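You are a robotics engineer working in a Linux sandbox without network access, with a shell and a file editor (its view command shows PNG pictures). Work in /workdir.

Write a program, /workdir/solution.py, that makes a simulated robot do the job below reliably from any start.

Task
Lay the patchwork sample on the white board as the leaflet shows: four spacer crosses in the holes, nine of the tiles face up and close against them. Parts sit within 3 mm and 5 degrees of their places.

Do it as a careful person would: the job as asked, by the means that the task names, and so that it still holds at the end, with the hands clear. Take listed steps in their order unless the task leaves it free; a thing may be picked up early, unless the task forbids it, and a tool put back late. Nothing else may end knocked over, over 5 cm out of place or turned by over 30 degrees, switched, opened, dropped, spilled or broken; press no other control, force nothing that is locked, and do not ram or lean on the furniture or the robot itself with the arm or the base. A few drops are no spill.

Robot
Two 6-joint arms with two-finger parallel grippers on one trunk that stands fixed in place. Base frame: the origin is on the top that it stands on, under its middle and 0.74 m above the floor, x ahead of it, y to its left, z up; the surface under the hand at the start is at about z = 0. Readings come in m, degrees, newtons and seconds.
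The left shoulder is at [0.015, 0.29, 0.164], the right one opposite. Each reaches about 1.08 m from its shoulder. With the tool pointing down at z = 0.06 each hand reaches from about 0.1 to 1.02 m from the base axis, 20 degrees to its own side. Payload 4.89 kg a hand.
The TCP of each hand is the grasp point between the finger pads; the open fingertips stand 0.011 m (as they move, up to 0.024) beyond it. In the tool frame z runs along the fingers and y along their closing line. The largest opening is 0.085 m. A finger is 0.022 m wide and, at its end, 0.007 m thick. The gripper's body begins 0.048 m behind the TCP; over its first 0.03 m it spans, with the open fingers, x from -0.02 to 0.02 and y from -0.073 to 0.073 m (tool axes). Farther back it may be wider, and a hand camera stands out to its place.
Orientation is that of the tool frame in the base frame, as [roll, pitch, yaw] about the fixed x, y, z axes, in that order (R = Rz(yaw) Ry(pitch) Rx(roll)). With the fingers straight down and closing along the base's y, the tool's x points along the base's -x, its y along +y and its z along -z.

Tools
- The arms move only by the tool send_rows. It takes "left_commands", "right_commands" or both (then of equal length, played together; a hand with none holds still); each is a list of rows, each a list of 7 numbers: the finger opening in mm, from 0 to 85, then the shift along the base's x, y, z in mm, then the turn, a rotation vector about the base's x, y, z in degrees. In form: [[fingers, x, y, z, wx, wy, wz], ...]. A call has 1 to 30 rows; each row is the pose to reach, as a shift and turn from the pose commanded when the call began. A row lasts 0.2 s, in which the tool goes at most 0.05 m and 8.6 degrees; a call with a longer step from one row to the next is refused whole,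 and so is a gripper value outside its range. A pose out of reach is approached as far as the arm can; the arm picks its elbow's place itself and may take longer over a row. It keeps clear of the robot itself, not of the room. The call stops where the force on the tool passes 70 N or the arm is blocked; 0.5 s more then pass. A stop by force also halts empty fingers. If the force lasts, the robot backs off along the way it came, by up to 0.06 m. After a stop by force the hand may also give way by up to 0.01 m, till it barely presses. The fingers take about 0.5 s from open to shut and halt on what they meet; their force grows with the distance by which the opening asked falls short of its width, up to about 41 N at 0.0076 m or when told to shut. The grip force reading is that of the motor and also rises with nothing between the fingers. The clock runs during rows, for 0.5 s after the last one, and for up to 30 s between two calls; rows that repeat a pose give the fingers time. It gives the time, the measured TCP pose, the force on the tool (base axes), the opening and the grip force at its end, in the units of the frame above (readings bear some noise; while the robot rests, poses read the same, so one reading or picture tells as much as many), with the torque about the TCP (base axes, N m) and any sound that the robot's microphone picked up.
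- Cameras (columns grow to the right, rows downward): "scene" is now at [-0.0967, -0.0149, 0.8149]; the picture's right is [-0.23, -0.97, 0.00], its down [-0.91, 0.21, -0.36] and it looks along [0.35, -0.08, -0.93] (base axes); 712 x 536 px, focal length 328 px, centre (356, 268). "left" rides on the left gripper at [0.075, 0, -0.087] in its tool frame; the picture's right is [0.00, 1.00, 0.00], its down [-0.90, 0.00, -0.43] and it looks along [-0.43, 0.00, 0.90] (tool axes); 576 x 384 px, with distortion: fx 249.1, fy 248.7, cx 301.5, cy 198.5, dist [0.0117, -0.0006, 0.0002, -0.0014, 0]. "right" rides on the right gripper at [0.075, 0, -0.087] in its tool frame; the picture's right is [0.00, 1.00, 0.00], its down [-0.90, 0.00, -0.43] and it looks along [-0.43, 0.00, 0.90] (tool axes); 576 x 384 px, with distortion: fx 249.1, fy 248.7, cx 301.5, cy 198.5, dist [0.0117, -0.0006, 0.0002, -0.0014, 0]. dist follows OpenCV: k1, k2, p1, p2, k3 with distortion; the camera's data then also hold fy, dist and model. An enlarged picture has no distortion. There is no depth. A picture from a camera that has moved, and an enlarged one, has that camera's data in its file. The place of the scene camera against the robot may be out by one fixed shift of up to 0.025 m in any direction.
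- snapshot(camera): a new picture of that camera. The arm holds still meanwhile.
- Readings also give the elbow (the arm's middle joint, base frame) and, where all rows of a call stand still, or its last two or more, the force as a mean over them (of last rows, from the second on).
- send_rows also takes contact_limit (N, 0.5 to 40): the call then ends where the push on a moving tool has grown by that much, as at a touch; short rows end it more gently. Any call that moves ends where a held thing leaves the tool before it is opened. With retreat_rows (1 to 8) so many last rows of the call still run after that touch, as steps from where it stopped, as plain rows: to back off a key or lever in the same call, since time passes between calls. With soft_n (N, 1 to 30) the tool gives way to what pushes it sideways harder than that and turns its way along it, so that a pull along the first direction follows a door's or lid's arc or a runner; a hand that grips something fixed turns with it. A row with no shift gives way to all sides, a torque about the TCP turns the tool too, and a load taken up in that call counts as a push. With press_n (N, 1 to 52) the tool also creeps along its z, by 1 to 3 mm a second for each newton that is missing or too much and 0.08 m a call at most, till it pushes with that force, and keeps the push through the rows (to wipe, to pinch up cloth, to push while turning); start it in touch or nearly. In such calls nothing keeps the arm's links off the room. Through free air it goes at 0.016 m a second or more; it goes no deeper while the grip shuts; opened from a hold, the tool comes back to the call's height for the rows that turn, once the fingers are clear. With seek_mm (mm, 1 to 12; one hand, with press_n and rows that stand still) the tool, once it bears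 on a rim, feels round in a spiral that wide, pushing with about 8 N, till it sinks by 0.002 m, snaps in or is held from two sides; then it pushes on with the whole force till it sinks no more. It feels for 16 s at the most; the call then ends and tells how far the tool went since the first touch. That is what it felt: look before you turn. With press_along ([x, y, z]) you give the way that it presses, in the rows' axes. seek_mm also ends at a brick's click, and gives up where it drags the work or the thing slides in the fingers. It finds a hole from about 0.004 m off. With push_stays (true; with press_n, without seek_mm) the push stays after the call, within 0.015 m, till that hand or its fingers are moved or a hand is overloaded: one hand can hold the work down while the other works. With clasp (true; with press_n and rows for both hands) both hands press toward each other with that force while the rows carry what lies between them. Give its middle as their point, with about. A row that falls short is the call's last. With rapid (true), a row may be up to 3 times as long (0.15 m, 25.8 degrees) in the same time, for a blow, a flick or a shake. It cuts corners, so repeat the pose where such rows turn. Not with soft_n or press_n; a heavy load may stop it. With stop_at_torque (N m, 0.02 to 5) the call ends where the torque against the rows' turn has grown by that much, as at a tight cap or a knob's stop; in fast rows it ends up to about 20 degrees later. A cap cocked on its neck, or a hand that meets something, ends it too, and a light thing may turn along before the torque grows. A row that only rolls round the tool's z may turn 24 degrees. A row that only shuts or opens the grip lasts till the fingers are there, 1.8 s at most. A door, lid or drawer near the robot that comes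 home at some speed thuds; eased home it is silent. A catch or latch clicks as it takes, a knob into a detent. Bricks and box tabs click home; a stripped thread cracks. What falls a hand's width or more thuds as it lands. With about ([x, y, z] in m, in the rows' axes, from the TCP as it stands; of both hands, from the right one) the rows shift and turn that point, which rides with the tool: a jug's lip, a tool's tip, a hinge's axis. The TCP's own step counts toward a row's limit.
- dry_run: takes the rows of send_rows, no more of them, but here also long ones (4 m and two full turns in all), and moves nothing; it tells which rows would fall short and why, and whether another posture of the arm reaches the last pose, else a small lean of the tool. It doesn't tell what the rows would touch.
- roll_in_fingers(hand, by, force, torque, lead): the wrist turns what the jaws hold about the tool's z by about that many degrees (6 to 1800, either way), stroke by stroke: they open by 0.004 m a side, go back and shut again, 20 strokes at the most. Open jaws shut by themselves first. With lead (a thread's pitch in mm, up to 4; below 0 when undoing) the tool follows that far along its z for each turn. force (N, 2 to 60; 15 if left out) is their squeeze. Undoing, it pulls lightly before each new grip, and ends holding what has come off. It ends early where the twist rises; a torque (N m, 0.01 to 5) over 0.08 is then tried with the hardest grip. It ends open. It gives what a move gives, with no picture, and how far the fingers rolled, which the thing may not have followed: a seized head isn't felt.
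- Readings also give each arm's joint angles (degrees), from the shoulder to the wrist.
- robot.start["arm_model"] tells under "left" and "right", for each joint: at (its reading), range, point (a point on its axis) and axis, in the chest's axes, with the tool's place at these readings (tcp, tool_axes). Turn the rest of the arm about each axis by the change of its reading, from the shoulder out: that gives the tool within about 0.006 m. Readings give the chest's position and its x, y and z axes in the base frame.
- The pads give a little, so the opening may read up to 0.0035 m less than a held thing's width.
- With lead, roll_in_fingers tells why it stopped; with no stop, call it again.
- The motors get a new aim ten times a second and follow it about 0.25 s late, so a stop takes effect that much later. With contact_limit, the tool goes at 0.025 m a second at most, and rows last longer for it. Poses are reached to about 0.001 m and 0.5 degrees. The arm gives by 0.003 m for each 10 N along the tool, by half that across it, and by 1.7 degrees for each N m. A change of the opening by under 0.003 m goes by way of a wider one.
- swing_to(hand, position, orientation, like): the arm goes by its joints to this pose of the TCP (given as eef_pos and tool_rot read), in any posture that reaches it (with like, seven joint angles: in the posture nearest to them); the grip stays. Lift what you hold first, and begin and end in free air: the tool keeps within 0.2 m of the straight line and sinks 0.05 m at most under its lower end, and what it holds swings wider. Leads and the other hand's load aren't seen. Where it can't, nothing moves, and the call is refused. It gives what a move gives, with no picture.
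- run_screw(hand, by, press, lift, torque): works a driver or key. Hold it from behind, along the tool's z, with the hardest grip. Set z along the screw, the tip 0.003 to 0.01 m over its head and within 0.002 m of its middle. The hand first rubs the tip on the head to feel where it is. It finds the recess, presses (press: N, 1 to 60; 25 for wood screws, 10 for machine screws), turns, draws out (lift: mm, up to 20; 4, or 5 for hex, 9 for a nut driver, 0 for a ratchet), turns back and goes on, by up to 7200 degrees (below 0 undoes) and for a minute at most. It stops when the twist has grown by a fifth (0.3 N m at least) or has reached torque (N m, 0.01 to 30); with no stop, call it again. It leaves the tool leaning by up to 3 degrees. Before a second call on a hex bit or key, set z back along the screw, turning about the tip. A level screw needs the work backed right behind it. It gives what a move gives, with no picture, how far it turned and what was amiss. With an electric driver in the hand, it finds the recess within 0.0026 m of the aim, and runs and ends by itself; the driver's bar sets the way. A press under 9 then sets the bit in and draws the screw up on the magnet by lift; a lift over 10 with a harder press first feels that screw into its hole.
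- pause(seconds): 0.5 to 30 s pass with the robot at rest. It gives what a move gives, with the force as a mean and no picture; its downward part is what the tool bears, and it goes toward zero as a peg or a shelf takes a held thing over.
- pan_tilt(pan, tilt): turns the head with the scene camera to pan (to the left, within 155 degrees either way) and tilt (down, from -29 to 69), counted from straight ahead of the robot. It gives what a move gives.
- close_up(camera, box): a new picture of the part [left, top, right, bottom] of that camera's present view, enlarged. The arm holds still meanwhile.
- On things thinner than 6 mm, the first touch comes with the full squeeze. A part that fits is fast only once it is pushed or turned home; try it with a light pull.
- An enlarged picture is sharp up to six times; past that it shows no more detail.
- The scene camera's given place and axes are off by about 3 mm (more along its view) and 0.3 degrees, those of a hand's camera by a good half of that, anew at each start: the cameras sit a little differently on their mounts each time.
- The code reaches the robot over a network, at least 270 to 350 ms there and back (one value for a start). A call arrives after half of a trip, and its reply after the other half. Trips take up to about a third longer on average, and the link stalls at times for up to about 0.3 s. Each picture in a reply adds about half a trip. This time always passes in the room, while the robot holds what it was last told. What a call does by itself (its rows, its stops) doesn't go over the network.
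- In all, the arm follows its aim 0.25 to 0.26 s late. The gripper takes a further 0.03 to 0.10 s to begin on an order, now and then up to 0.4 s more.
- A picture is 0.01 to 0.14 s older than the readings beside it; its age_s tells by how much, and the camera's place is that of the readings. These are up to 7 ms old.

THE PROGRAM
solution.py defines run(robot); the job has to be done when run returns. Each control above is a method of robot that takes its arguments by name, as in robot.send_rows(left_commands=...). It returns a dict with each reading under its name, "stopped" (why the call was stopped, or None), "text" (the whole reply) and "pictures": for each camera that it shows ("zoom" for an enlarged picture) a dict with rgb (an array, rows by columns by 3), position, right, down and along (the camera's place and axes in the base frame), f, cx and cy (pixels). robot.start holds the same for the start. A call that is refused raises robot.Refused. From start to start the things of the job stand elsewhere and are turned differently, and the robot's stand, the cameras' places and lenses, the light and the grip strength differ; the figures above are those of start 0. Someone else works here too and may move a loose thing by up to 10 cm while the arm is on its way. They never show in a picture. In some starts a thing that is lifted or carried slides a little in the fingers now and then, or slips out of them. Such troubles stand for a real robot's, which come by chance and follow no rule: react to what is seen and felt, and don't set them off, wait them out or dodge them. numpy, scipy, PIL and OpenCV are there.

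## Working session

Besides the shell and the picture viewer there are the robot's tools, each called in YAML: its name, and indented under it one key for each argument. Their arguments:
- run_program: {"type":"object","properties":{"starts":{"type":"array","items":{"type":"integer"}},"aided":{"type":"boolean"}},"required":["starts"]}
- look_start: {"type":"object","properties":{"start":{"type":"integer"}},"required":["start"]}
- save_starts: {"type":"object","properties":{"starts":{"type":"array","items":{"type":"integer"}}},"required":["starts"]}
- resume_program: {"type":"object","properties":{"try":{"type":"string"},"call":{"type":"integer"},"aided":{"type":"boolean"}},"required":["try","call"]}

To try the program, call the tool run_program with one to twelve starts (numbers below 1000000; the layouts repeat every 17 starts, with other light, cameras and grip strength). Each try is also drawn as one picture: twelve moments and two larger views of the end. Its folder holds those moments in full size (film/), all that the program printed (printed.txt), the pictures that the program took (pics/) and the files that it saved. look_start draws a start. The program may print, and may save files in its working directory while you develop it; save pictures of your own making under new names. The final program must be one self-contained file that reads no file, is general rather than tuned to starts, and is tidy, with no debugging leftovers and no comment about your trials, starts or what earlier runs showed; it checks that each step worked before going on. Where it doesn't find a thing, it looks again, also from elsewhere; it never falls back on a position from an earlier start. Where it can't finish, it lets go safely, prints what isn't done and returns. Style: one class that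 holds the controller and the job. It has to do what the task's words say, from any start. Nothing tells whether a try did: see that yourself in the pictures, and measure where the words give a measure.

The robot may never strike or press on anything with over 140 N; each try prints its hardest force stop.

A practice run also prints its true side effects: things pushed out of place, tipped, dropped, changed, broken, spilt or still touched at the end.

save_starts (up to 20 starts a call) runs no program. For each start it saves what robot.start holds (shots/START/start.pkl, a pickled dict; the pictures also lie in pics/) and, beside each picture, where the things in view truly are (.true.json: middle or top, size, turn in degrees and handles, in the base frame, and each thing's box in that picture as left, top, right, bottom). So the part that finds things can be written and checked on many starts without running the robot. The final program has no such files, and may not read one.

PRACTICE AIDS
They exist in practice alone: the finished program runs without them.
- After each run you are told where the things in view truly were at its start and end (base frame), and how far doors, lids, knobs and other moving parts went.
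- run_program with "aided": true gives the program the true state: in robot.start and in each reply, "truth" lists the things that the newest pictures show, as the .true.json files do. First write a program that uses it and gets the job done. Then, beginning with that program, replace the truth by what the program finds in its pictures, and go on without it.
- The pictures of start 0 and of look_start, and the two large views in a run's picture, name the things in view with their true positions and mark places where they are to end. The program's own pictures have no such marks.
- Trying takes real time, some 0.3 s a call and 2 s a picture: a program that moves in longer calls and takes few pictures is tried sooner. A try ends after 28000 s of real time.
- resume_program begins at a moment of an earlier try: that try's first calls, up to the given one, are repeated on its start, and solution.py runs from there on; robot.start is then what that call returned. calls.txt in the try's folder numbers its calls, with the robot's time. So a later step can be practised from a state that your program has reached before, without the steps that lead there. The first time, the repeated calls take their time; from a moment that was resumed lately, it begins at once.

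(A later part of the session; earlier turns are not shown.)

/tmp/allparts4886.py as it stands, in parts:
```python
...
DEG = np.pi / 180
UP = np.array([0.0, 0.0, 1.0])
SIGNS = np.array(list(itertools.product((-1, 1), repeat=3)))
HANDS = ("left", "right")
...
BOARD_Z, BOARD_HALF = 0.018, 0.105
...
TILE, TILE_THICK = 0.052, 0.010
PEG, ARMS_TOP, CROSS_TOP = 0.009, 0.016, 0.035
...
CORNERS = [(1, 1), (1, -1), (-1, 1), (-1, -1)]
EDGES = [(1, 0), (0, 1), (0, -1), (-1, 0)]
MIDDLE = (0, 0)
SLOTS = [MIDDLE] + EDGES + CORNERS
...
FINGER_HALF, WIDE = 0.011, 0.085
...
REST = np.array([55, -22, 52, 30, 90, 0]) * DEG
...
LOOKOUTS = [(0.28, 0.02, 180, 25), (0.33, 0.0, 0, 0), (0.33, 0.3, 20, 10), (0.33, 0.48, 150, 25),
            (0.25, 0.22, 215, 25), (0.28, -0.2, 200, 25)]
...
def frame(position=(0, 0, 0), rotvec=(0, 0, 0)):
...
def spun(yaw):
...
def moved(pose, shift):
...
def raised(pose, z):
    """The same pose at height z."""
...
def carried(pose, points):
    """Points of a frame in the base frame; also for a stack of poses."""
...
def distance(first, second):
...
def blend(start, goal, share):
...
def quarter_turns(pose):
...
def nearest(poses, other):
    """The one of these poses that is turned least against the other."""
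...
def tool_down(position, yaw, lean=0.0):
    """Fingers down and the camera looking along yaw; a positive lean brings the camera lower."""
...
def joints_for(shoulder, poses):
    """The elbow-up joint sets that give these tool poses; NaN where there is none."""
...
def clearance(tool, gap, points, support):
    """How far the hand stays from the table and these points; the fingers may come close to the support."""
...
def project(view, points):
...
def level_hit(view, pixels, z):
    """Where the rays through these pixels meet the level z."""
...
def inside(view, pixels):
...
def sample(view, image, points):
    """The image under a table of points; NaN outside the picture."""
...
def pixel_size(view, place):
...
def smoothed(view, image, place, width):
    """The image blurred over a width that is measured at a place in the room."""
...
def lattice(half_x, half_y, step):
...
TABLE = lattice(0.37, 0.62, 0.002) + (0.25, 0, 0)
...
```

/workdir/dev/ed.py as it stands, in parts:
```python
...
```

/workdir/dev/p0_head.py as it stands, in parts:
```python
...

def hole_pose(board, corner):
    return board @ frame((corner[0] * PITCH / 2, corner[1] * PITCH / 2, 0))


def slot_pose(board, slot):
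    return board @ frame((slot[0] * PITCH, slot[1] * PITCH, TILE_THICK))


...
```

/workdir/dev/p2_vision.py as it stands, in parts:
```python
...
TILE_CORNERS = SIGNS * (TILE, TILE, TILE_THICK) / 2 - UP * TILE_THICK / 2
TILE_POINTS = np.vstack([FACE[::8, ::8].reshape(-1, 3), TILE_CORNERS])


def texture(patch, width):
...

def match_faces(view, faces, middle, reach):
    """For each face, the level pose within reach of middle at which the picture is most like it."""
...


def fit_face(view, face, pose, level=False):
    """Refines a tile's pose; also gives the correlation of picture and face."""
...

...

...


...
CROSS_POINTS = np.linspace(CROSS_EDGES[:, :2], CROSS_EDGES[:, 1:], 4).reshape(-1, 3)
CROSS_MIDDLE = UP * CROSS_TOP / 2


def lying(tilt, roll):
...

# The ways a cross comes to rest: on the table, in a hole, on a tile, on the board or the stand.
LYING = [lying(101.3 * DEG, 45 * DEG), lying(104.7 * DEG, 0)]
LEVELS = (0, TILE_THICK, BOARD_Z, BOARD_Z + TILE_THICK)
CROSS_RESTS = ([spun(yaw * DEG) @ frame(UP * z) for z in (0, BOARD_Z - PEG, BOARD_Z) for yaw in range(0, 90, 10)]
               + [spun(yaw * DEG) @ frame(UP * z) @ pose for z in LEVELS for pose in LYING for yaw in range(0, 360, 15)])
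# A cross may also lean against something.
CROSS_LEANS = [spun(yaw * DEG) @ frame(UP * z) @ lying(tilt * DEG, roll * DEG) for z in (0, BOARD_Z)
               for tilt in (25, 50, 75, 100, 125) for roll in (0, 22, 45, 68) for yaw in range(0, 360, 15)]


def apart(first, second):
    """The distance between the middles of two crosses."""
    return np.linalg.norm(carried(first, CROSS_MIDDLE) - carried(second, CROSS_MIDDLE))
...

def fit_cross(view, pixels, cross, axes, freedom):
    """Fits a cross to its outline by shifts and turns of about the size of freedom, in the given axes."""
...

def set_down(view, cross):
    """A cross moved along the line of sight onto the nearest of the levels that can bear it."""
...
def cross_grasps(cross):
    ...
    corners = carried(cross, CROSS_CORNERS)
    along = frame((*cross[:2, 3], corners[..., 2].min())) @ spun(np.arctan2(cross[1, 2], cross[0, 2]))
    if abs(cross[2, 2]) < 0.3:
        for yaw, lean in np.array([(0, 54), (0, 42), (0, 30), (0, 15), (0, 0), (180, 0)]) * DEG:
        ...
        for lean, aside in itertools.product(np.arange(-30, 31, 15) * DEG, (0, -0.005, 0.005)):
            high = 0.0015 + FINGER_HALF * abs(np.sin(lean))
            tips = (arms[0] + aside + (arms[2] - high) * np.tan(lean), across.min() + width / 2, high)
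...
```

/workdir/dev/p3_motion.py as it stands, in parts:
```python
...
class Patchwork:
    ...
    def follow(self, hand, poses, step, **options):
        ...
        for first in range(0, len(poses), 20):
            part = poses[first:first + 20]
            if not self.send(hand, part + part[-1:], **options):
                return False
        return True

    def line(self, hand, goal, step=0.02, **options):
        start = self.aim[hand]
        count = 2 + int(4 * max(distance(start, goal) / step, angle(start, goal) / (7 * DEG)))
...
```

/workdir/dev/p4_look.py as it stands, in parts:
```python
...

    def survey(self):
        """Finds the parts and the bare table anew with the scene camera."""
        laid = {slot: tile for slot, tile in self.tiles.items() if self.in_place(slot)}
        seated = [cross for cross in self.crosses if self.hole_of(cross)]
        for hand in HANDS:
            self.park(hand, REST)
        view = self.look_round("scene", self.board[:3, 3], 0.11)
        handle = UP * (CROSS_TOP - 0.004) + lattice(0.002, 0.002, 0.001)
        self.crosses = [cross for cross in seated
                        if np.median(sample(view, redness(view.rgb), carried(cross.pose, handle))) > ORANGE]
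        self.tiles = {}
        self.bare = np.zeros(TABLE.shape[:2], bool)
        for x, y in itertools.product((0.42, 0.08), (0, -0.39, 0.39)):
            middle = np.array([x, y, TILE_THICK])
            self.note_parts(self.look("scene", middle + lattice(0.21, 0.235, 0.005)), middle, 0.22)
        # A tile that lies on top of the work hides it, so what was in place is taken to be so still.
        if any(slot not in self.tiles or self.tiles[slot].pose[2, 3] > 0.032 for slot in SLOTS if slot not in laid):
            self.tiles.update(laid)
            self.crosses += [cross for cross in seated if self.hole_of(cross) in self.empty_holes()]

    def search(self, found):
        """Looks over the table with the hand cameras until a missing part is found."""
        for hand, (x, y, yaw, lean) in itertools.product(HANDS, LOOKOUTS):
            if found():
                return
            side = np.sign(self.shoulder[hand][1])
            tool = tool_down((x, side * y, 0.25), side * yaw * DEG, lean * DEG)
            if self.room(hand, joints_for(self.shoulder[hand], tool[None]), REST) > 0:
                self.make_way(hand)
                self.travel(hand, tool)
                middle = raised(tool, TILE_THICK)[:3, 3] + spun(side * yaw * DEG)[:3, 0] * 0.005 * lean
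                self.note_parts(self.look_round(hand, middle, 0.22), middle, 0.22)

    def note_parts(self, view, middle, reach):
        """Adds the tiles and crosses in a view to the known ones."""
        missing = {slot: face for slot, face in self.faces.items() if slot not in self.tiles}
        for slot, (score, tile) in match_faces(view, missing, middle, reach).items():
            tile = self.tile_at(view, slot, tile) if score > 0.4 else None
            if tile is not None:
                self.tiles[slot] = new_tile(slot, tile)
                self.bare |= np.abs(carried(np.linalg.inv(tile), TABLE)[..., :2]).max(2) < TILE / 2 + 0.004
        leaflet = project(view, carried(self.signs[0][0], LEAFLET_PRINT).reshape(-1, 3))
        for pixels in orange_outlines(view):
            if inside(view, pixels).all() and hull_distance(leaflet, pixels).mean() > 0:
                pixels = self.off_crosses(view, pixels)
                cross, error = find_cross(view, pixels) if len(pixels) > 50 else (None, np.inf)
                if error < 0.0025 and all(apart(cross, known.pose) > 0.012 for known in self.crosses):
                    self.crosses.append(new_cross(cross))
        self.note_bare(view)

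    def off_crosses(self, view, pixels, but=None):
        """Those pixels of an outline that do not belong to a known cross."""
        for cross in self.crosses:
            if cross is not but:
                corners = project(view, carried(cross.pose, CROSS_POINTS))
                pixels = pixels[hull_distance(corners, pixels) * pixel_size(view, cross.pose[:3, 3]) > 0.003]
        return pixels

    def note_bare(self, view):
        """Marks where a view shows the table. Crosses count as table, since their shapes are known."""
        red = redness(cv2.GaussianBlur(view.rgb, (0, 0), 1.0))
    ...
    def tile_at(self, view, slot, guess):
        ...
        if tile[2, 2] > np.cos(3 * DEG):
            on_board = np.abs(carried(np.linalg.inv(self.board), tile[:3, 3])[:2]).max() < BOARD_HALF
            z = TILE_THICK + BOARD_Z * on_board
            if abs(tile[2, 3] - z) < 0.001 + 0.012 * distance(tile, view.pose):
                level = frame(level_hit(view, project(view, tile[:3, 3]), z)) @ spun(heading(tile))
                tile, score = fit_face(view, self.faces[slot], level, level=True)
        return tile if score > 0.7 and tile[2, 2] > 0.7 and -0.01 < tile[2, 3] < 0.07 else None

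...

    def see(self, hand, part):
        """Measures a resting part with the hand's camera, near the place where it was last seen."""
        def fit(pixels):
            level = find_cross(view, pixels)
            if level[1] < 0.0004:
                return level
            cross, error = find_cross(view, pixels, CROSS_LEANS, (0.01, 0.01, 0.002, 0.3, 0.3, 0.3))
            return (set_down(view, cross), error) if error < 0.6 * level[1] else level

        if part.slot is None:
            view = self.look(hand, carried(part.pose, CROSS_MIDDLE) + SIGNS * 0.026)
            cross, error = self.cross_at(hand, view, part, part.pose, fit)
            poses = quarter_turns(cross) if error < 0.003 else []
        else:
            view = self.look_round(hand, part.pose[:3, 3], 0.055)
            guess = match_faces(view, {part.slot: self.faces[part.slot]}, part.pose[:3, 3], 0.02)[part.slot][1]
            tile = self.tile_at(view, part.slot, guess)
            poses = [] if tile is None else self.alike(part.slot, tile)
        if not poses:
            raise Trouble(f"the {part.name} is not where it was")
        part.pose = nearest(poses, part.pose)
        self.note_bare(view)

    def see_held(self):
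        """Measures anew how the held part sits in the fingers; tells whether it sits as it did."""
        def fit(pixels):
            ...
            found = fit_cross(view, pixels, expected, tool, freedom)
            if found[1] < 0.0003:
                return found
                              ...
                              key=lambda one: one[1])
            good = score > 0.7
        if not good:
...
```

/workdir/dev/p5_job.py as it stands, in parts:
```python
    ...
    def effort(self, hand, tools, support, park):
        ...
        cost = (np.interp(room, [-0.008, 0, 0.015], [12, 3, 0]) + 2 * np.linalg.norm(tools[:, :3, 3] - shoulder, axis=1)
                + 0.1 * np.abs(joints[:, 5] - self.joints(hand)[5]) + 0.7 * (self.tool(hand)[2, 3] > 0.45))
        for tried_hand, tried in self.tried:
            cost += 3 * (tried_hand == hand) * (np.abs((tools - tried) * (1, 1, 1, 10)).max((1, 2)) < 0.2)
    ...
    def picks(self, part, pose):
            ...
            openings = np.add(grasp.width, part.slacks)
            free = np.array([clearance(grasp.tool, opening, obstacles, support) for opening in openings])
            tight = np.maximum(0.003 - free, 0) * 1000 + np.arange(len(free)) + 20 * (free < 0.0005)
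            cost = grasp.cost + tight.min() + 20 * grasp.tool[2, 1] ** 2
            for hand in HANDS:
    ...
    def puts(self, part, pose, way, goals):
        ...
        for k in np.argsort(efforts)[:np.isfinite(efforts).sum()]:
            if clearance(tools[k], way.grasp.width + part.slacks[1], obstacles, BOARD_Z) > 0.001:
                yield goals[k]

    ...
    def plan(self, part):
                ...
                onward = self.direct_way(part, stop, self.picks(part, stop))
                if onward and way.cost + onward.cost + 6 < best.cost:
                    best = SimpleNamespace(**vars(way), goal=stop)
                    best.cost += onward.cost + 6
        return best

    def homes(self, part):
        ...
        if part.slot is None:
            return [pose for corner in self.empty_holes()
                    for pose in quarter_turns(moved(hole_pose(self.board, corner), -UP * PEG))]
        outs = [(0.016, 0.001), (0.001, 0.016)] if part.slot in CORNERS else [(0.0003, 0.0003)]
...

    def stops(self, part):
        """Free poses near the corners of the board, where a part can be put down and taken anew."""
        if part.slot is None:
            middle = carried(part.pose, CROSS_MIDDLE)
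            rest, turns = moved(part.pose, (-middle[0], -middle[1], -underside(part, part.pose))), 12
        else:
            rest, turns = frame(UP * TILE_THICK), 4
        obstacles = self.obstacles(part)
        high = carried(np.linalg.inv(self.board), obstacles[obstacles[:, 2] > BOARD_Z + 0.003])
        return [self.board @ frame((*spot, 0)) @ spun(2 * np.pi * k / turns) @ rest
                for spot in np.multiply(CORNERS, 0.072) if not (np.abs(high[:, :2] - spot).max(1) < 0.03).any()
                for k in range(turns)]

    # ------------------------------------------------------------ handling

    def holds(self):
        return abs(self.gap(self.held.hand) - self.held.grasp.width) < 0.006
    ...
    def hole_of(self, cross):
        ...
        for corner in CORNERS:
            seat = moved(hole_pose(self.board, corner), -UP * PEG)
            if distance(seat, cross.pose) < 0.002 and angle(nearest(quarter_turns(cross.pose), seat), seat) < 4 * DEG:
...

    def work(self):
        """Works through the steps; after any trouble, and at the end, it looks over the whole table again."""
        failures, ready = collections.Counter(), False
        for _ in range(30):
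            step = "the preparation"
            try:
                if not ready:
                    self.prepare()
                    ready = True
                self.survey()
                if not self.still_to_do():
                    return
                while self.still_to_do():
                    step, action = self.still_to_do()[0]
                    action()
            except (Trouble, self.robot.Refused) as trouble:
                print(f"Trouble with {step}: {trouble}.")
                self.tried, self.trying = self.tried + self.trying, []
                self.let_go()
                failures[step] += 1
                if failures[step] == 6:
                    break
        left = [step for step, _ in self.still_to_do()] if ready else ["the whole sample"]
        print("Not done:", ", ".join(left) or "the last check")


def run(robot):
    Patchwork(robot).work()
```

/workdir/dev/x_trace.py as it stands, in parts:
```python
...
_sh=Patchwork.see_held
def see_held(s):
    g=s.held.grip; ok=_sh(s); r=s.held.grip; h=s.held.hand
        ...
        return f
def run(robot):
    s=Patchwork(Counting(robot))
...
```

View /tmp/a.png

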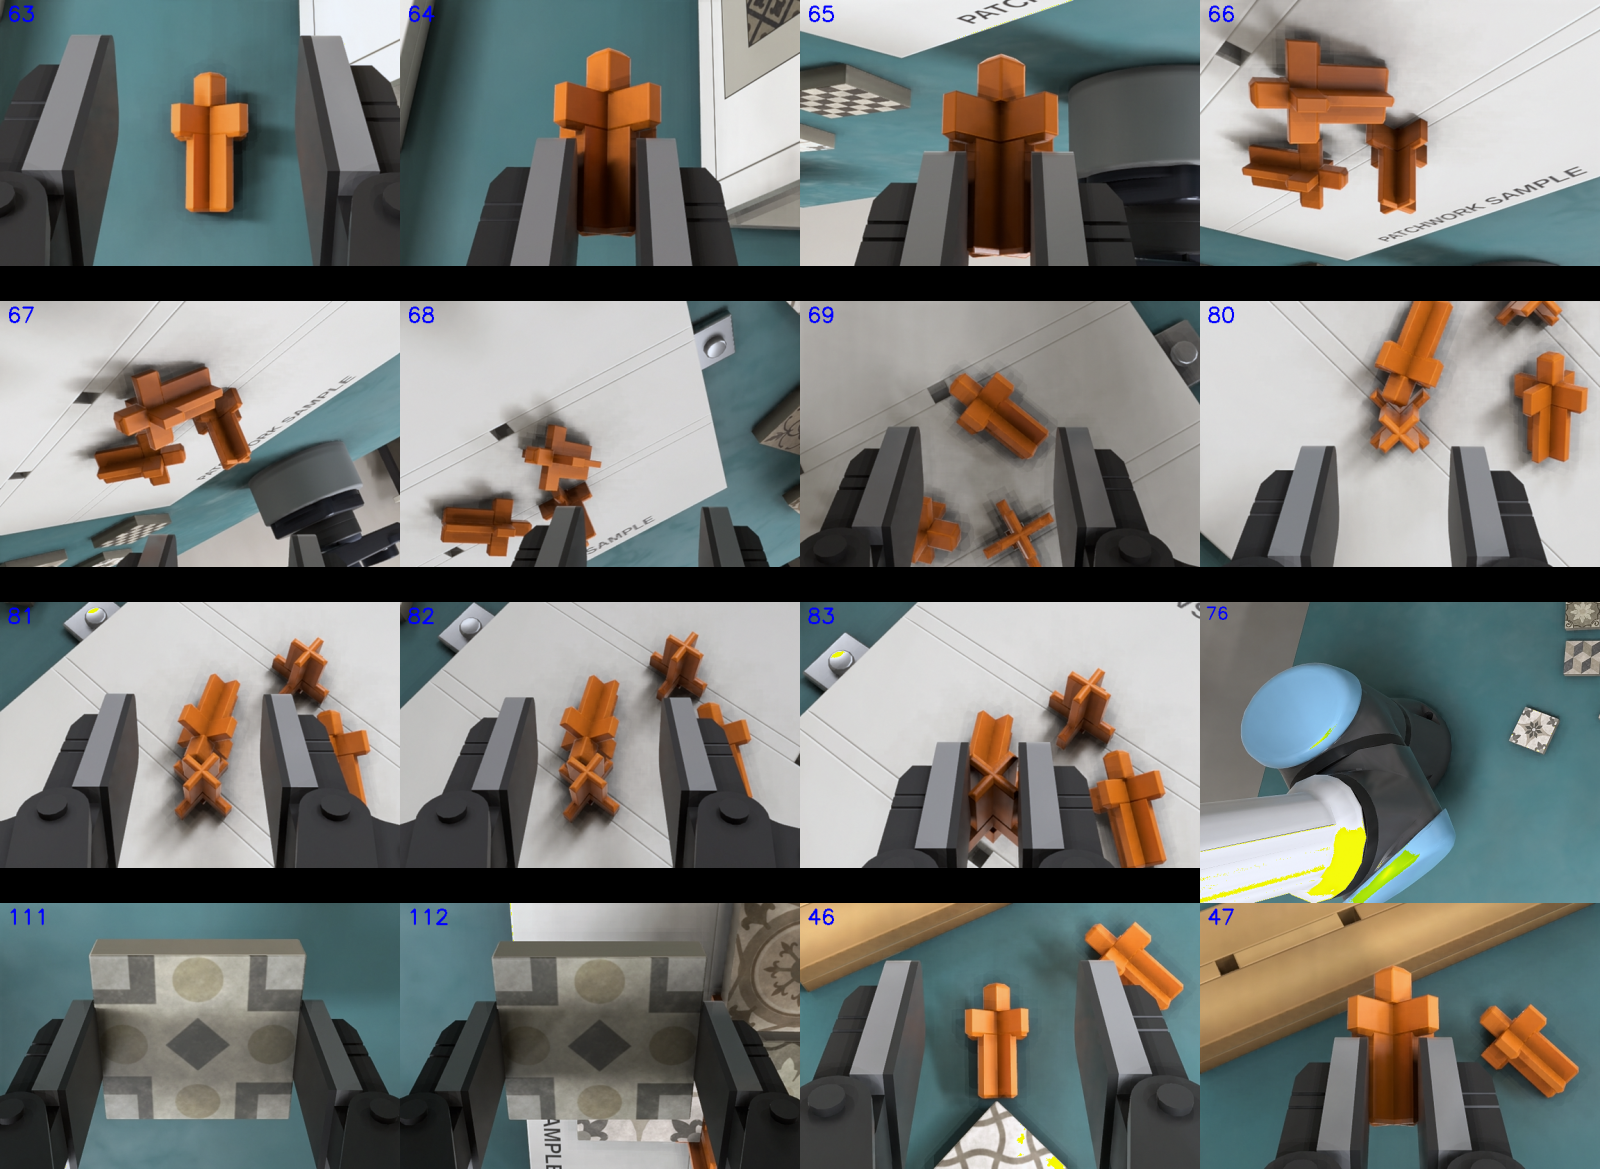

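```bash
cd /workdir; cat > /tmp/e.py <<'E'
from ed import *
# --- tiles: tilted matching
between(V,"def match_faces(","def fit_face(",'''def match_faces(view, faces, middle, reach, tilt=np.eye(4)):
    """For each face, the pose at this tilt and within reach of middle at which the picture is most like it."""
    step = 5 * FACE_STEP
    grey = smoothed(view, view.rgb.mean(2), middle, 0.6 * step)
    small = {slot: cv2.GaussianBlur(face, (0, 0), 3)[9:-9:5, 9:-9:5].copy() for slot, face in faces.items()}
    points = lattice(reach + TILE / 2, reach + TILE / 2, step)
    grain = np.random.default_rng(0).normal(0, 3, points.shape[:2]).astype(np.float32)
    sight = middle - view.pose[:3, 3]
    flatten = np.eye(3) - np.outer(sight, UP) / sight[2]
    best = {slot: (-1.0, None) for slot in faces}
    for yaw in np.arange(0, 180, 5) * DEG:
        turned = tilt @ spun(yaw)
        places = middle + points @ (flatten @ turned[:3, :3]).T
        plan = np.nan_to_num(sample(view, grey, places)) + grain
        for slot, face in small.items():
            _, score, _, (column, row) = cv2.minMaxLoc(cv2.matchTemplate(plan, face, cv2.TM_CCOEFF_NORMED))
            if score > best[slot][0]:
                best[slot] = score, moved(turned, places[row + len(face) // 2, column + len(face) // 2])
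    return best


''')
sub(V,"TILE_POINTS = np.vstack([FACE[::8, ::8].reshape(-1, 3), TILE_CORNERS])\n",'''TILE_POINTS = np.vstack([FACE[::8, ::8].reshape(-1, 3), TILE_CORNERS])
TILE_LEANS = [spun(yaw * DEG) @ frame(rotvec=(0, tilt * DEG, 0)) for tilt in (18, 32, 45) for yaw in range(0, 360, 30)]
''')
# --- crosses
between(V,"# The ways a cross comes to rest","def apart(",'''# The ways a cross comes to rest: on the table, in a hole, on a tile, on the board or the stand.
LYING = [lying(101.3 * DEG, 45 * DEG), lying(104.7 * DEG, 0)]
LEVELS = (0, TILE_THICK, BOARD_Z, BOARD_Z + TILE_THICK)
UPRIGHT = [frame(UP * z) for z in (0, BOARD_Z - PEG, BOARD_Z)] + [frame(UP * z) @ lying(np.pi, 0) for z in LEVELS]
CROSS_RESTS = ([spun(yaw * DEG) @ pose for pose in UPRIGHT for yaw in range(0, 90, 10)]
               + [frame(UP * z, UP * yaw * DEG) @ pose for z in LEVELS for pose in LYING for yaw in range(0, 360, 15)])
# A cross may also lean against something.
CROSS_LEANS = [frame(UP * z, UP * yaw * DEG) @ lying(tilt * DEG, roll * DEG) for z in (0, BOARD_Z)
               for tilt in (25, 50, 75, 100, 125, 150) for roll in (0, 22, 45, 68) for yaw in range(0, 360, 15)]


''')
between(V,"def fit_cross(","def set_down(",'''def mean_error(errors):
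    """Outline far outside a cross may belong to its neighbour, and so counts little."""
    return np.where(errors > 0, np.arcsinh(errors / 0.0003) * 0.0003, -errors).mean()


def fit_cross(view, pixels, cross, axes, freedom):
    """Fits a cross to its outline by shifts and turns of about the size of freedom, in the given axes."""
    pivot = moved(axes, carried(cross, CROSS_MIDDLE) - axes[:3, 3])
    held = np.linalg.inv(pivot) @ cross

    def posed(x):
        return pivot @ frame(*(x[:6] * freedom).reshape(2, 3)) @ held

    def misses(x):
        return outline_errors(view, pixels, posed(x)) - x[6] * 0.0003

    best = least_squares(lambda x: np.r_[np.arcsinh(misses(x) / 0.0002) / 2, x], np.zeros(7), max_nfev=25).x
    return posed(best), mean_error(misses(best)) + abs(best[6]) * 0.00005


def find_cross(view, pixels, rests, freedom, doubt, guesses=()):
    """The resting cross that best explains an outline, and the mean error; doubt weighs against unlikely poses."""
    middles, guesses = [(pixels.min(0) + pixels.max(0)) / 2], list(guesses)
    reach = max(pixels - middles[0], key=np.linalg.norm)
    reach = reach * (1 - 0.016 / np.linalg.norm(reach) / pixel_size(view, level_hit(view, middles[0], BOARD_Z)))
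    middles += [middles[0] + reach, middles[0] - reach]
    for cross, middle in itertools.product(rests, middles):
        centre = carried(cross, CROSS_MIDDLE)
        cross = moved(cross, level_hit(view, middle, centre[2]) - centre)
        corners = project(view, carried(cross, CROSS_CORNERS)).reshape(-1, 2)
        ends = level_hit(view, [middle, (corners.min(0) + corners.max(0)) / 2], centre[2])
        guesses.append(moved(cross, ends[0] - ends[1]))
    guesses.sort(key=lambda cross: mean_error(outline_errors(view, pixels, cross)) + doubt(cross))
    fits = [fit_cross(view, pixels, cross, np.eye(4), freedom) for cross in guesses[:14]]
    return min(fits, key=lambda fit: fit[1] + doubt(fit[0]))


''')
E
cd dev; PYTHONPATH=. python3 /tmp/e.py; cd ..; cat > /tmp/t1.py <<'E'
import sys
sys.path.insert(0,'/workdir/dev')
from lib import *
import re
R={}
for d in sorted(glob.glob('runs/015_*')):
    L=load(d+'/log.pkl'); F=L['job'].faces
    for i,v in enumerate(L['views']):
        if 'see_held' in v.by and v.gap>0.04 and (hasattr(v,'grip') or hasattr(L['views'][i-1],'grip')):
            g=v.grip if hasattr(v,'grip') else L['views'][i-1].grip
            e=v.tool@np.linalg.inv(g)
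            k=max(SLOTS,key=lambda k: np.mean(texture(F[k][4:-4:2,4:-4:2],2)*texture(sample(v,v.rgb.mean(2),carried(e,FACE[4:-4:2,4:-4:2])),2)))
            p,s=fit_face(v,F[k],e)
            R.setdefault(NAME[k],[]).append(round(float(s),2))
for k,r in R.items(): print(k,len(r),sorted(r)[:8],np.median(r))
E
OMP_NUM_THREADS=1 python3 /tmp/t1.py
```

```text
daisy 18 [0.84, 0.85, 0.86, 0.87, 0.87, 0.88, 0.88, 0.88] 0.895
trellis 17 [0.87, 0.88, 0.89, 0.92, 0.92, 0.92, 0.92, 0.93] 0.94
wheel 16 [0.78, 0.81, 0.82, 0.82, 0.83, 0.83, 0.84, 0.85] 0.85
diamond 14 [0.81, 0.82, 0.83, 0.83, 0.84, 0.84, 0.84, 0.85] 0.845
star 16 [0.84, 0.85, 0.85, 0.85, 0.86, 0.86, 0.89, 0.9] 0.905
chequered 15 [0.9, 0.91, 0.91, 0.92, 0.92, 0.94, 0.94, 0.94] 0.94
petal 13 [0.8, 0.81, 0.83, 0.84, 0.84, 0.86, 0.87, 0.88] 0.87
square 16 [0.7, 0.73, 0.8, 0.82, 0.82, 0.83, 0.85, 0.87] 0.87
lattice 15 [0.89, 0.89, 0.89, 0.9, 0.9, 0.94, 0.94, 0.95] 0.95
```

```bash
cd /workdir; cat > /tmp/e.py <<'E'
from ed import *
between(V,"    middles, guesses = [(pixels.min(0)","    for cross, middle in itertools.product(rests",'''    middles, guesses = [(pixels.min(0) + pixels.max(0)) / 2], list(guesses)
    reach = max(pixels - middles[0], key=np.linalg.norm)
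    crosses = np.linalg.norm(reach) * pixel_size(view, level_hit(view, middles[0], BOARD_Z)) / 0.018
    if crosses > 1.25:
        middles += [middles[0] + side * reach * (1 - 1 / crosses) for side in (-1, 1)]
''')
sub(H,"def hole_pose(",'''def over(square, half, points):
    """Whether points lie over a square."""
    return np.abs(carried(np.linalg.inv(square), points)[..., :2]).max(-1) < half


def hole_pose(''')
sub(H,"def slot_pose(",'''def seat_pose(board, corner):
    return moved(hole_pose(board, corner), -UP * PEG)


def slot_pose(''')
sub(J,"quarter_turns(moved(hole_pose(self.board, corner), -UP * PEG))]","quarter_turns(seat_pose(self.board, corner))]")
sub(J,'''            return [pose for corner in self.empty_holes()
                    for pose in quarter''','''            return [pose for corner in self.empty_holes() for pose in quarter''')
sub(J,"seat = moved(hole_pose(self.board, corner), -UP * PEG)","seat = seat_pose(self.board, corner)")
between(K,"    def search(","    def off_crosses(",'''    def search(self, found):
        """Looks over the table with the hand cameras until a missing part is found."""
        for hand, (x, y, yaw, lean) in itertools.product(HANDS, LOOKOUTS):
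            if found():
                return
            side = np.sign(self.shoulder[hand][1])
            tool = tool_down((x, side * y, 0.25), side * yaw * DEG, lean * DEG)
            if self.room(hand, joints_for(self.shoulder[hand], tool[None]), REST) > 0:
                self.make_way(hand)
                self.travel(hand, tool)
                middle = raised(tool, TILE_THICK)[:3, 3] + spun(side * yaw * DEG)[:3, 0] * 0.005 * lean
                view = self.look_round(hand, middle, 0.22)
                self.note_tiles(view, middle, 0.22)
                self.note_tiles(view, middle, 0.15, TILE_LEANS)
                self.note_crosses(view)

    def note_tiles(self, view, middle, reach, tilts=(np.eye(4),)):
        """Adds the tiles in a view to the known ones."""
        missing = {slot: face for slot, face in self.faces.items() if slot not in self.tiles}
        matches = [match_faces(view, missing, middle, reach, tilt) for tilt in tilts if missing]
        for slot in missing:
            for score, guess in sorted((match[slot] for match in matches), key=lambda one: -one[0])[:4]:
                tile = self.tile_at(view, slot, guess) if score > 0.4 else None
                if tile is not None:
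                    self.tiles[slot] = new_tile(slot, tile)
                    self.bare |= over(tile, TILE / 2 + 0.004, TABLE)
                    break

    def note_crosses(self, view):
        """Adds the crosses in a view to the known ones; an outline may hold more than one."""
        leaflet = project(view, carried(self.signs[0][0], LEAFLET_PRINT).reshape(-1, 3))
        for pixels in orange_outlines(view):
            while inside(view, pixels).all() and hull_distance(leaflet, pixels).mean() > 0:
                rest = self.off_crosses(view, pixels)
                cross, error = self.resting_cross(view, rest) if len(rest) > 50 else (None, np.inf)
                if error > 0.0015 or any(apart(cross, known.pose) < 0.012 for known in self.crosses):
                    break
                self.crosses.append(new_cross(cross))
        self.note_bare(view)

    def resting_cross(self, view, pixels, rests=CROSS_RESTS, freedom=(0.01, 0.01, 0, 0, 0, 0.5), guesses=()):
        """The cross that best explains an outline and fits what lies under it, and the mean error."""
        def doubt(cross):
            middle, low = carried(cross, CROSS_MIDDLE), carried(cross, CROSS_POINTS)[:, 2].min()
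            if not over(self.board, BOARD_HALF, middle):
                return 0.0003 * abs(table - (low < 0.004))
            level = BOARD_Z + TILE_THICK * any(over(tile.pose, TILE / 2, middle) for tile in self.tiles.values())
            seated = any(distance(seat_pose(self.board, corner), cross) < 0.004 for corner in CORNERS)
            return 0.0003 * (abs(low - level) > 0.004 and not seated)

        round_it = pixels + (pixels - (pixels.min(0) + pixels.max(0)) / 2) * 0.3
        columns, rows = np.clip(round_it, 0, np.array(view.rgb.shape[1::-1]) - 1).astype(int).T
        table = np.mean(redness(view.rgb[rows, columns]) < GREEN)
        return find_cross(view, pixels, rests, freedom, doubt, guesses)

''')
sub(K,'''            self.note_parts(self.look("scene", middle + lattice(0.21, 0.235, 0.005)), middle, 0.22)
''','''            part = self.look("scene", middle + lattice(0.21, 0.235, 0.005))
            self.note_tiles(part, middle, 0.22)
            self.note_crosses(part)
        self.note_tiles(view, self.board[:3, 3] + UP * TILE_THICK, 0.13, TILE_LEANS)
''')
sub(K,'''        view = self.look_round("scene", self.board[:3, 3], 0.11)
        handle''','''        view = self.look_round("scene", self.board[:3, 3], 0.15)
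        handle''')
sub(K,'''            on_board = np.abs(carried(np.linalg.inv(self.board), tile[:3, 3])[:2]).max() < BOARD_HALF
            z = TILE_THICK + BOARD_Z * on_board
''','''            z = TILE_THICK + BOARD_Z * over(self.board, BOARD_HALF, tile[:3, 3])
''')
sub(K,"tile[2, 2] > 0.7 and","tile[2, 2] > 0.55 and")
between(K,"    def see(self, hand, part):","    def see_held(",'''    def see(self, hand, part):
        """Measures a resting part with the hand's camera, near the place where it was last seen."""
        def fit(pixels):
            level = self.resting_cross(view, pixels, guesses=[part.pose])
            if level[1] < 0.00025:
                return level
            cross, error = self.resting_cross(view, pixels, CROSS_LEANS, (0.01, 0.01, 0.002, 0.3, 0.3, 0.3))
            return (set_down(view, cross), error) if error < 0.6 * level[1] else level

        if part.slot is None:
            view = self.look(hand, carried(part.pose, CROSS_MIDDLE) + SIGNS * 0.026)
            cross, error = self.cross_at(hand, view, part, part.pose, fit)
            poses = quarter_turns(cross) if error < 0.0015 else []
        else:
            place, face = part.pose[:3, 3], {part.slot: self.faces[part.slot]}
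            view = self.look_round(hand, place, 0.055)
            guess = match_faces(view, face, place, 0.02, moved(part.pose, -place))[part.slot][1]
            tile = self.tile_at(view, part.slot, guess)
            poses = [] if tile is None else self.alike(part.slot, tile)
        self.note_bare(view)
        if not poses:
            raise Trouble(f"the {part.name} is not where it was")
        return nearest(poses, part.pose)

''')
sub(K,"if found[1] < 0.0003:","if found[1] < 0.0002:")
sub(K,"good = score > 0.7","good = score > 0.55")
E
cd dev; PYTHONPATH=. python3 /tmp/e.py; cd ..; sed -n 1,80p dev/off.py; sed -n 1,70p dev/fake.py
```

```text
from lib import *
import lib
FACES=load('/workdir/runs/011_start0/log.pkl')['job'].faces
def set_joints(p,hand,j):
    T=tool_poses(p.shoulder[hand],j[None])[0]
    p.state[hand+'_joint angles']=np.insert(j/DEG,2,0); p.state[hand+'_eef_pos']=T[:3,3]; p.state[hand+'_tool_rot']=Rotation.from_matrix(T[:3,:3]).as_euler('xyz',degrees=True); p.aim[hand]=T
def offline(s,crosses_done=True):
    st=pickle.load(open(f'/workdir/shots/{s}/start.pkl','rb'))
    p=Patchwork(SimpleNamespace(start=st)); p.faces=FACES
    for h in HANDS: set_joints(p,h,REST)
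    p.bare=np.ones(TABLE.shape[:2],bool); t=truth(s); sg={}
    def block(pos,yaw,a,b): p.bare&=~(np.abs(carried(np.linalg.inv(frame(pos)@spun(yaw*DEG)),TABLE)[...,:2])<(a,b)).all(2)
    for n,pos,yaw,tilt in t:
        if n.startswith('striped'): p.board=frame((pos[0]-.02,pos[1]-.18,BOARD_Z)); block(p.board[:3,3],0,.105,.105); block(p.board[:3,3],0,.012,.126)
        if n.startswith(('striped','cube')): block(pos,yaw,.026,.026)
        if 'stand' in n: block(pos,yaw,.09,.025)
        if n=='leaflet': sg[0]=(frame((*pos[:2],0.01))@spun((yaw+90)*DEG)@frame((-.085,0,0))@frame(rotvec=(0,-60*DEG,0)),LEAFLET)
        if 'card' in n: sg[1]=(frame((*pos[:2],0.01))@spun((yaw+90)*DEG)@frame((-.072,0,0))@frame(rotvec=(0,-60*DEG,0)),CARD)
        for k,nm in NAME.items():
            if n.startswith(nm): p.tiles[k]=new_tile(k,frame((*pos[:2],.01))@spun((yaw+90)*DEG))
    p.signs=[sg[0],sg[1]]
    if crosses_done: p.crosses=[new_cross(moved(hole_pose(p.board,c),-UP*PEG)) for c in CORNERS]
    return p
def rooms(p,hand,joints,partner):
    trunk,forearm,wrist=arm_balls(p.shoulder[hand],joints,p.load(hand))
    moving=np.concatenate([trunk[:,6:],forearm,wrist],1)
    standing=np.concatenate(arm_balls(p.shoulder[partner_of(hand)],partner[None],hand_balls(WIDE)),1)
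    return np.array([room_between(trunk,wrist),room_between(forearm,wrist[:,11:]),room_between(moving,MAST),room_between(moving,standing),np.minimum(joints-JOINT_LOW,JOINT_HIGH-joints).min(1)]).T
from off import *
import os
class Refused(Exception): pass
def board_of(s):
    f=f'/workdir/shots/{s}/board.npy'
    if not os.path.exists(f):
        st=pickle.load(open(f'/workdir/shots/{s}/start.pkl','rb')); b=find_board(mkview(st['pictures']['scene']),(0.33,0),0.25)[0]
        np.save(f,b[:2,3])
    b=np.load(f); return round((b[0]-.02)/.05)*.05+.02, round(b[1]/.05)*.05
def state(s):
    fs=sorted(f for f in glob.glob('/workdir/runs/*/first.pkl') if int(f.split('start')[-1].split('/')[0])%17==s)
    st=pickle.load(open(f'/workdir/shots/{s}/start.pkl','rb'))
    if fs:
        p=Patchwork(SimpleNamespace(start=st)); d=pickle.load(open(fs[-1],'rb'))
        for k in ('board','signs','faces','bare'): setattr(p,k,d[k])
        p.tiles={k:new_tile(k,t.pose) for k,t in d['tiles'].items()}; p.crosses=[new_cross(c.pose) for c in d['crosses']]
        for h in HANDS: set_joints(p,h,REST)
        return p
    p=offline(s,False); p.board=frame((*board_of(s),BOARD_Z))
    p.bare&=~(np.abs(carried(np.linalg.inv(p.board),TABLE)[...,:2])<.105).all(2)
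    for n,pos,yaw,tilt in truth(s):
        if n=='spacer cross':
            c=frame((*pos[:2],0))@spun(yaw*DEG)
            p.crosses.append(new_cross(c@LYING[0] if pos[2]<.012 else moved(c,UP*(pos[2]-.018))))
    return p
class Fake:
    Refused=Refused
    def __init__(s,p): s.p=p; s.n=0; s.t=0; s.start=p.robot.start; s.least=1
    def send_rows(s,press_n=None,press_along=None,**k):
        p=s.p; h=[x for x in HANDS if x+'_commands' in k][0]; rows=np.array(k[h+'_commands']); s.n+=1; s.t+=len(rows)*.2+.9
        assert len(rows)<=30
        d=np.diff(np.vstack([np.zeros(6),rows[:,1:]]),axis=0); assert np.linalg.norm(d[:,:3],axis=1).max()<50,d
        R=Rotation.from_rotvec(np.vstack([np.zeros(3),rows[:,4:]])*DEG); assert (R[1:]*R[:-1].inv()).magnitude().max()<8.6*DEG
        aim=p.aim[h].copy()
        for r in rows:
            T=frame(rotvec=r[4:]*DEG)@aim; T[:3,3]=aim[:3,3]+r[1:4]/1000
            j=joints_for(p.shoulder[h],T[None]); rm=p.room(h,j)[0]
            if rm<-.012: print('   tight',h,T[:3,3],rm)
        if press_n:
            T=moved(T,np.array(press_along)*len(rows)*.0003*press_n)
            if p.held: T=moved(T,UP*max(0,(s.goal-T@np.linalg.inv(p.held.grip))[2,3]))
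        set_joints(p,h,joints_for(p.shoulder[h],T[None])[0]); p.aim[h]=aim
        g=rows[-1,0]/1000
        if p.held and p.held.hand==h: g=max(g,p.held.grasp.width)
        return {h+'_finger_gap':g,'stopped':None}
def simulate(s,verbose=True):
    p=state(s); r=p.robot=Fake(p); out=[]
    p.see=lambda h,part:None; p.see_held=lambda:True; p.search=lambda f:None
    put,plan=p.put,p.plan
    def put2(goal): r.goal=goal; put(goal)
    def plan2(part):
        t=time.time(); w=plan(part)
        if np.isinf(w.cost): return w
        relay=min(distance(w.goal,g) for g in p.homes(part))>.001
        if w.cost>3.5 or relay: out.append(f"{NAME.get(part.slot,'cross')[:5]}({part.pose[0,3]:.2f},{part.pose[1,3]:.2f}) {w.hand[0]} p{w.park[0]/DEG:.0f} l{np.arccos(min(1,-w.grasp.tool[2,2]))/DEG:.0f} f{w.free*1e3:.0f} c{w.cost:.0f}{' RELAY' if relay else ''} {time.time()-t:.0f}s")
        return w
    p.put,p.plan=put2,plan2
    for name,action in p.still_to_do():
        try: action()
        except Trouble as e:
            if 'seen' not in str(e): out.append(f'!!{name}: {e}')
            p.let_go()
    print(s,p.board[:2,3],r.n,round(r.t),out,flush=True)
if __name__=='__main__':
    for s in map(int,sys.argv[1:]): simulate(s)
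```

```bash
cd /workdir; cat > /tmp/e.py <<'E'
from ed import *
between(K,"    def survey(self):","    def search(",'''    def survey(self):
        """Finds the parts and the bare table anew with the scene camera."""
        laid = {slot: tile for slot, tile in self.tiles.items() if self.in_place(slot)}
        seated = [cross for cross in self.crosses if self.hole_of(cross)]
        for hand in HANDS:
            self.park(hand, REST)
        close = self.look_round("scene", self.board[:3, 3], 0.15)
        middles = np.array(list(itertools.product((0.42, 0.08), (0, -0.39, 0.39), [TILE_THICK])))
        views = [self.look("scene", middle + lattice(0.21, 0.235, 0.005)) for middle in middles]
        self.tiles, self.bare = {}, np.zeros(TABLE.shape[:2], bool)
        for view, middle in zip(views, middles):
            self.note_tiles(view, middle, 0.22)
        self.note_tiles(close, self.board[:3, 3] + UP * TILE_THICK, 0.13, TILE_LEANS)
        # A tile that lies on top of the work hides it, so what was in place is taken to be so still.
        if any(slot not in self.tiles or self.tiles[slot].pose[2, 3] > 0.032 for slot in SLOTS if slot not in laid):
            self.tiles.update(laid)
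            self.crosses = seated
        else:
            self.crosses = [cross for cross in seated
                            if np.mean(sample(close, redness(close.rgb), carried(cross.pose, HANDLE)) > PALE) > 0.9]
        for view in views:
            self.note_crosses(view)

''')
sub(V,"CROSS_MIDDLE = UP * CROSS_TOP / 2\n","CROSS_MIDDLE = UP * CROSS_TOP / 2\nHANDLE = np.array([[(x * 0.005, y * 0.005, z) for x, y in EDGES + [MIDDLE]] for z in (0.022, 0.027, 0.032)])\n")
sub(K,'''        if not poses:
            raise Trouble(f"the {part.name} is not where it was")
        return nearest(poses, part.pose)
''','''        if not poses:
            raise Trouble(f"the {part.name} is not where it was")
        part.pose = nearest(poses, part.pose)
''')
sub(K,"poses = quarter_turns(cross) if error < 0.0015 else []",
      "found = error < 0.0015 and not (self.hole_of(part) and distance(cross, part.pose) > 0.01)\n            poses = quarter_turns(cross) if found else []")
# clearance over the whole stroke
sub(J,'''            free = np.array([clearance(grasp.tool, opening, obstacles, support) for opening in openings])
''','''            shut, *free = (clearance(grasp.tool, gap, obstacles, support) for gap in (grasp.width, *openings))
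            free = np.minimum(free, shut)
''')
sub(J,"cost = grasp.cost + tight.min() + 20 * grasp.tool[2, 1] ** 2","cost = grasp.cost + tight.min()")
sub(J,'''                + 0.1 * np.abs(joints[:, 5] - self.joints(hand)[5]) + 0.7 * (self.tool(hand)[2, 3] > 0.45))''',
'''                + 0.1 * np.abs(joints[:, 5] - self.joints(hand)[5]) + 0.7 * (self.tool(hand)[2, 3] > 0.45)
                + 20 * tools[:, 2, 1] ** 2)''')
sub(J,'''            if clearance(tools[k], way.grasp.width + part.slacks[1], obstacles, BOARD_Z) > 0.001:
''','''            if all(clearance(tools[k], way.grasp.width + slack, obstacles, BOARD_Z) > 0.001
                   for slack in (part.slacks[1], 0)):
''')
sub(J,'''                if onward and way.cost + onward.cost + 6 < best.cost:
                    best = SimpleNamespace(**vars(way), goal=stop)
                    best.cost += onward.cost + 6
''','''                detour = 6 + (onward.cost if onward else 40)
                if way.cost + detour < best.cost:
                    best = SimpleNamespace(**vars(way), goal=stop)
                    best.cost += detour
''')
between(J,"    def stops(self, part):","    # ------------------------------------------------------------ handling",'''    def stops(self, part):
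        """Free poses near the corners of the board, where a part can be put down and taken anew."""
        if part.slot is not None:
            rests, turns = [frame(UP * TILE_THICK)], 4
        elif part.pose[2, 2] < -0.8:  # a cross that stands on its handle is set down aslant, so that it lies down
            rests, turns = quarter_turns(lying(125 * DEG, 45 * DEG)), 12
        else:
            middle = carried(part.pose, CROSS_MIDDLE)
            rests, turns = [moved(part.pose, (-middle[0], -middle[1], -underside(part, part.pose)))], 12
        obstacles = self.obstacles(part)
        high = obstacles[obstacles[:, 2] > BOARD_Z + 0.003]
        spots = [self.board @ frame((x * 0.072, y * 0.072, 0)) for x, y in CORNERS]
        return [spot @ spun(2 * np.pi * k / turns) @ rest
                for spot in spots if not over(spot, 0.03, high).any() for k in range(turns) for rest in rests]

''')
sub(V,'''    along = frame((*cross[:2, 3], corners[..., 2].min())) @ spun(np.arctan2(cross[1, 2], cross[0, 2]))
''','''    x, y = cross[:2, 2] if cross[2, 2] > -0.99 else cross[:2, 0] + cross[:2, 1]
    along = frame((*cross[:2, 3], corners[..., 2].min())) @ spun(np.arctan2(y, x))
''')
sub(V,"high = 0.0015 + FINGER_HALF * abs(np.sin(lean))","high = max(0.0015, arms[2] - 0.012) + FINGER_HALF * abs(np.sin(lean))")
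sub(M,'''            part = poses[first:first + 20]
            if not self.send(hand, part + part[-1:], **options):
                return False
''','''            part = poses[first:first + 20]
            reached = self.send(hand, part + part[-1:], **options)
            if not (reached or self.state["stopped"]) and distance(self.tool(hand), part[-1]) < 0.02:
                reached = self.send(hand, [blend(self.tool(hand), part[-1], share) for share in (0.5, 1, 1)], **options)
            if not reached:
                return False
''')
between(J,"    def work(self):","def run(robot)",'''    def work(self):
        """Works through the steps; after any trouble, and at the end, it looks over the whole table again."""
        failures, ready = collections.Counter(), False
        for _ in range(50):
            step, left = "the preparation", None
            try:
                if not ready:
                    self.prepare()
                    ready = True
                self.survey()
                if not self.still_to_do():
                    return
                while self.still_to_do():
                    (step, action), left = self.still_to_do()[0], len(self.still_to_do())
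                    action()
            except (Trouble, self.robot.Refused) as trouble:
                print(f"Trouble with {step}: {trouble}.")
                self.tried, self.trying = self.tried + self.trying, []
                self.let_go()
                failures[left] += 1
                if failures[left] == 9:
                    break
        steps = [step for step, _ in self.still_to_do()] if ready else ["the whole sample"]
        print("Not done:", ", ".join(steps) or "the last check")


''')
E
cd dev; PYTHONPATH=. python3 /tmp/e.py; cd ..; cat > dev/replay.py <<'E'
"""Replays logged views through the present perception code."""
from lib import *
import re
def job(d):
    L=load(d+'/log.pkl'); J=L['job']
    st=pickle.load(open(f"/workdir/shots/{int(d.split('start')[-1])%17}/start.pkl",'rb'))
    p=Patchwork(SimpleNamespace(start=st))
    for k in ('board','signs','faces'): setattr(p,k,getattr(J,k))
    p.bare=np.zeros(TABLE.shape[:2],bool); p.park=lambda *a:None
    for v in L['views']:
        v.rgb[(v.rgb[...,2]<40)&(v.rgb[...,1]>200)&(v.rgb[...,0]>200),2]=255
    return p,L['views'],open(d+'/trace.txt').read().splitlines()
def feed(p,V,i):
    it=iter(V[i:])
    def look(c,pts):
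        v=next(it); return v
    p.look=look; v=V[i]
    if v.tool is not None: p.tool=lambda h:v.tool; p.gap=lambda h:v.gap
def tilt(p): return round(float(np.arccos(np.clip(p[2,2],-1,1))/DEG))
def mm(v): return np.round(np.asarray(v)*1000).astype(int).tolist()
def surveys(d):
    p,V,tr=job(d); last=None
    for i,v in enumerate(V):
        if 'survey' in v.by and 'look_round' in v.by:
            feed(p,V,i); t=time.time(); p.survey()
            s=f"tiles {len(p.tiles)} {[(NAME[k],mm(x.pose[:3,3]),tilt(x.pose)) for k,x in p.tiles.items() if tilt(x.pose)>2]} crosses "+' '.join(f"{'S' if p.hole_of(c) else mm(carried(c.pose,CROSS_MIDDLE))+[tilt(c.pose)]}" for c in p.crosses)
            if s!=last: print(d[5:],i,s,f'{time.time()-t:.0f}s',flush=True)
            last=s
if __name__=='__main__':
    for d in sys.argv[1:]: surveys(d)
E
export OMP_NUM_THREADS=1; (timeout 560 python3 dev/replay.py runs/015_start20 runs/015_start32 runs/015_start29 > /tmp/o1 2>&1 &  timeout 560 python3 dev/replay.py runs/015_start25 runs/015_start18 runs/015_start7 > /tmp/o2 2>&1; wait); cat /tmp/o1 /tmp/o2
```

```text
015_start20 17 tiles 9 [] crosses [351, -221, 9, 101] [486, -234, 17, 0] [352, -269, 9, 101] [419, -327, 26, 0] 13s
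015_start20 28 tiles 9 [] crosses [350, -219, 9, 101] [486, -234, 17, 0] [352, -269, 9, 101] [419, -327, 26, 0] 14s
015_start20 39 tiles 9 [] crosses [349, -219, 9, 101] [486, -234, 17, 0] [352, -269, 9, 101] [419, -327, 26, 0] 13s
015_start20 48 tiles 9 [] crosses [348, -220, 9, 101] [486, -234, 17, 0] [352, -269, 9, 101] [419, -327, 26, 0] 12s
015_start20 61 tiles 9 [] crosses S [486, -234, 17, 0] [307, -293, 9, 101] [419, -327, 26, 0] 12s
015_start20 73 tiles 9 [] crosses S [247, -70, 27, 101] [486, -234, 17, 0] [419, -327, 26, 0] 12s
015_start20 103 tiles 9 [('wheel', [306, 56, 36], 33)] crosses S S [342, -28, 35, 0] S 18s
015_start20 122 tiles 9 [('wheel', [306, 56, 36], 33)] crosses S S S [343, -28, 35, 0] 13s
015_start20 141 tiles 9 [('wheel', [306, 56, 36], 33)] crosses S S S S 17s
015_start32 17 tiles 9 [] crosses [441, -208, 18, 0] [298, -458, 17, 0] [318, -374, 17, 0] [448, -320, 9, 101] 13s
015_start32 28 tiles 9 [] crosses [280, -140, 27, 101] [441, -208, 17, 0] [298, -458, 17, 0] [318, -374, 17, 0] 13s
015_start32 38 tiles 9 [] crosses [262, -98, 27, 101] [280, -140, 27, 101] [441, -208, 18, 0] [298, -458, 17, 0] 13s
015_start32 46 tiles 9 [] crosses [262, -98, 27, 101] [280, -140, 27, 101] [437, -131, 9, 101] [298, -458, 17, 0] 17s
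015_start32 56 tiles 9 [] crosses [262, -98, 27, 101] [280, -140, 27, 101] [439, -131, 9, 101] [298, -458, 17, 0] 15s
015_start32 70 tiles 9 [] crosses S [262, -98, 27, 101] [280, -140, 27, 101] [298, -458, 17, 0] 12s
015_start29 17 tiles 9 [] crosses [271, -156, 17, 0] [376, -198, 11, 105] [303, -372, 17, 0] [411, -445, 17, 0] 17s
015_start29 28 tiles 9 [] crosses [271, -156, 17, 0] [320, -29, 29, 105] [303, -372, 17, 0] [411, -445, 17, 0] 16s
015_start29 37 tiles 9 [] crosses [320, -29, 29, 105] [261, -229, 11, 105] [303, -372, 17, 0] [411, -445, 17, 0] 15s
015_start29 64 tiles 9 [] crosses S S [317, -15, 27, 101] S 14s
015_start29 71 tiles 9 [] crosses S S S [317, -15, 27, 101] 8s
015_start29 78 tiles 9 [] crosses S S S [316, -15, 29, 105] 10s
015_start25 17 tiles 9 [] crosses [343, -346, 18, 0] [369, -249, 17, 0] [452, -465, 17, 0] [481, -402, 9, 101] 14s
015_start25 31 tiles 9 [] crosses S [317, -98, 29, 105] [452, -465, 17, 0] [481, -402, 9, 101] 15s
015_start25 43 tiles 9 [] crosses S [257, -43, 27, 101] S [317, -98, 29, 105] 12s
015_start25 55 tiles 9 [] crosses S S [320, -99, 27, 101] [103, -28, 9, 101] 12s
015_start25 87 tiles 9 [] crosses S [345, -123, 27, 101] S 10s
015_start25 96 tiles 9 [] crosses S S [345, -123, 27, 101] 10s
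015_start18 17 tiles 9 [] crosses [360, -224, 18, 0] [281, -368, 17, 0] [321, -458, 17, 0] [375, -277, 18, 0] 12s
015_start18 34 tiles 9 [] crosses [268, -60, 27, 101] S S [281, -368, 17, 0] 13s
015_start18 43 tiles 9 [] crosses S S [268, -60, 27, 101] [291, -28, 36, 0] 13s
015_start18 58 tiles 9 [] crosses S S S [179, 193, 9, 101] 10s
015_start18 66 tiles 9 [] crosses S S S [169, 201, 9, 101] 10s
015_start18 83 tiles 9 [] crosses S S S [246, 24, 27, 101] 10s
015_start7 17 tiles 9 [] crosses [435, -145, 17, 0] [293, -423, 17, 0] [420, -258, 35, 0] [432, -301, 35, 0] 12s
015_start7 39 tiles 9 [] crosses S S S [380, 28, 29, 105] 13s
015_start7 49 tiles 9 [] crosses S S S [365, 44, 29, 105] 10s
015_start7 63 tiles 9 [] crosses S S S [320, -13, 27, 101] 10s
015_start7 77 tiles 9 [] crosses S S S S 9s
```

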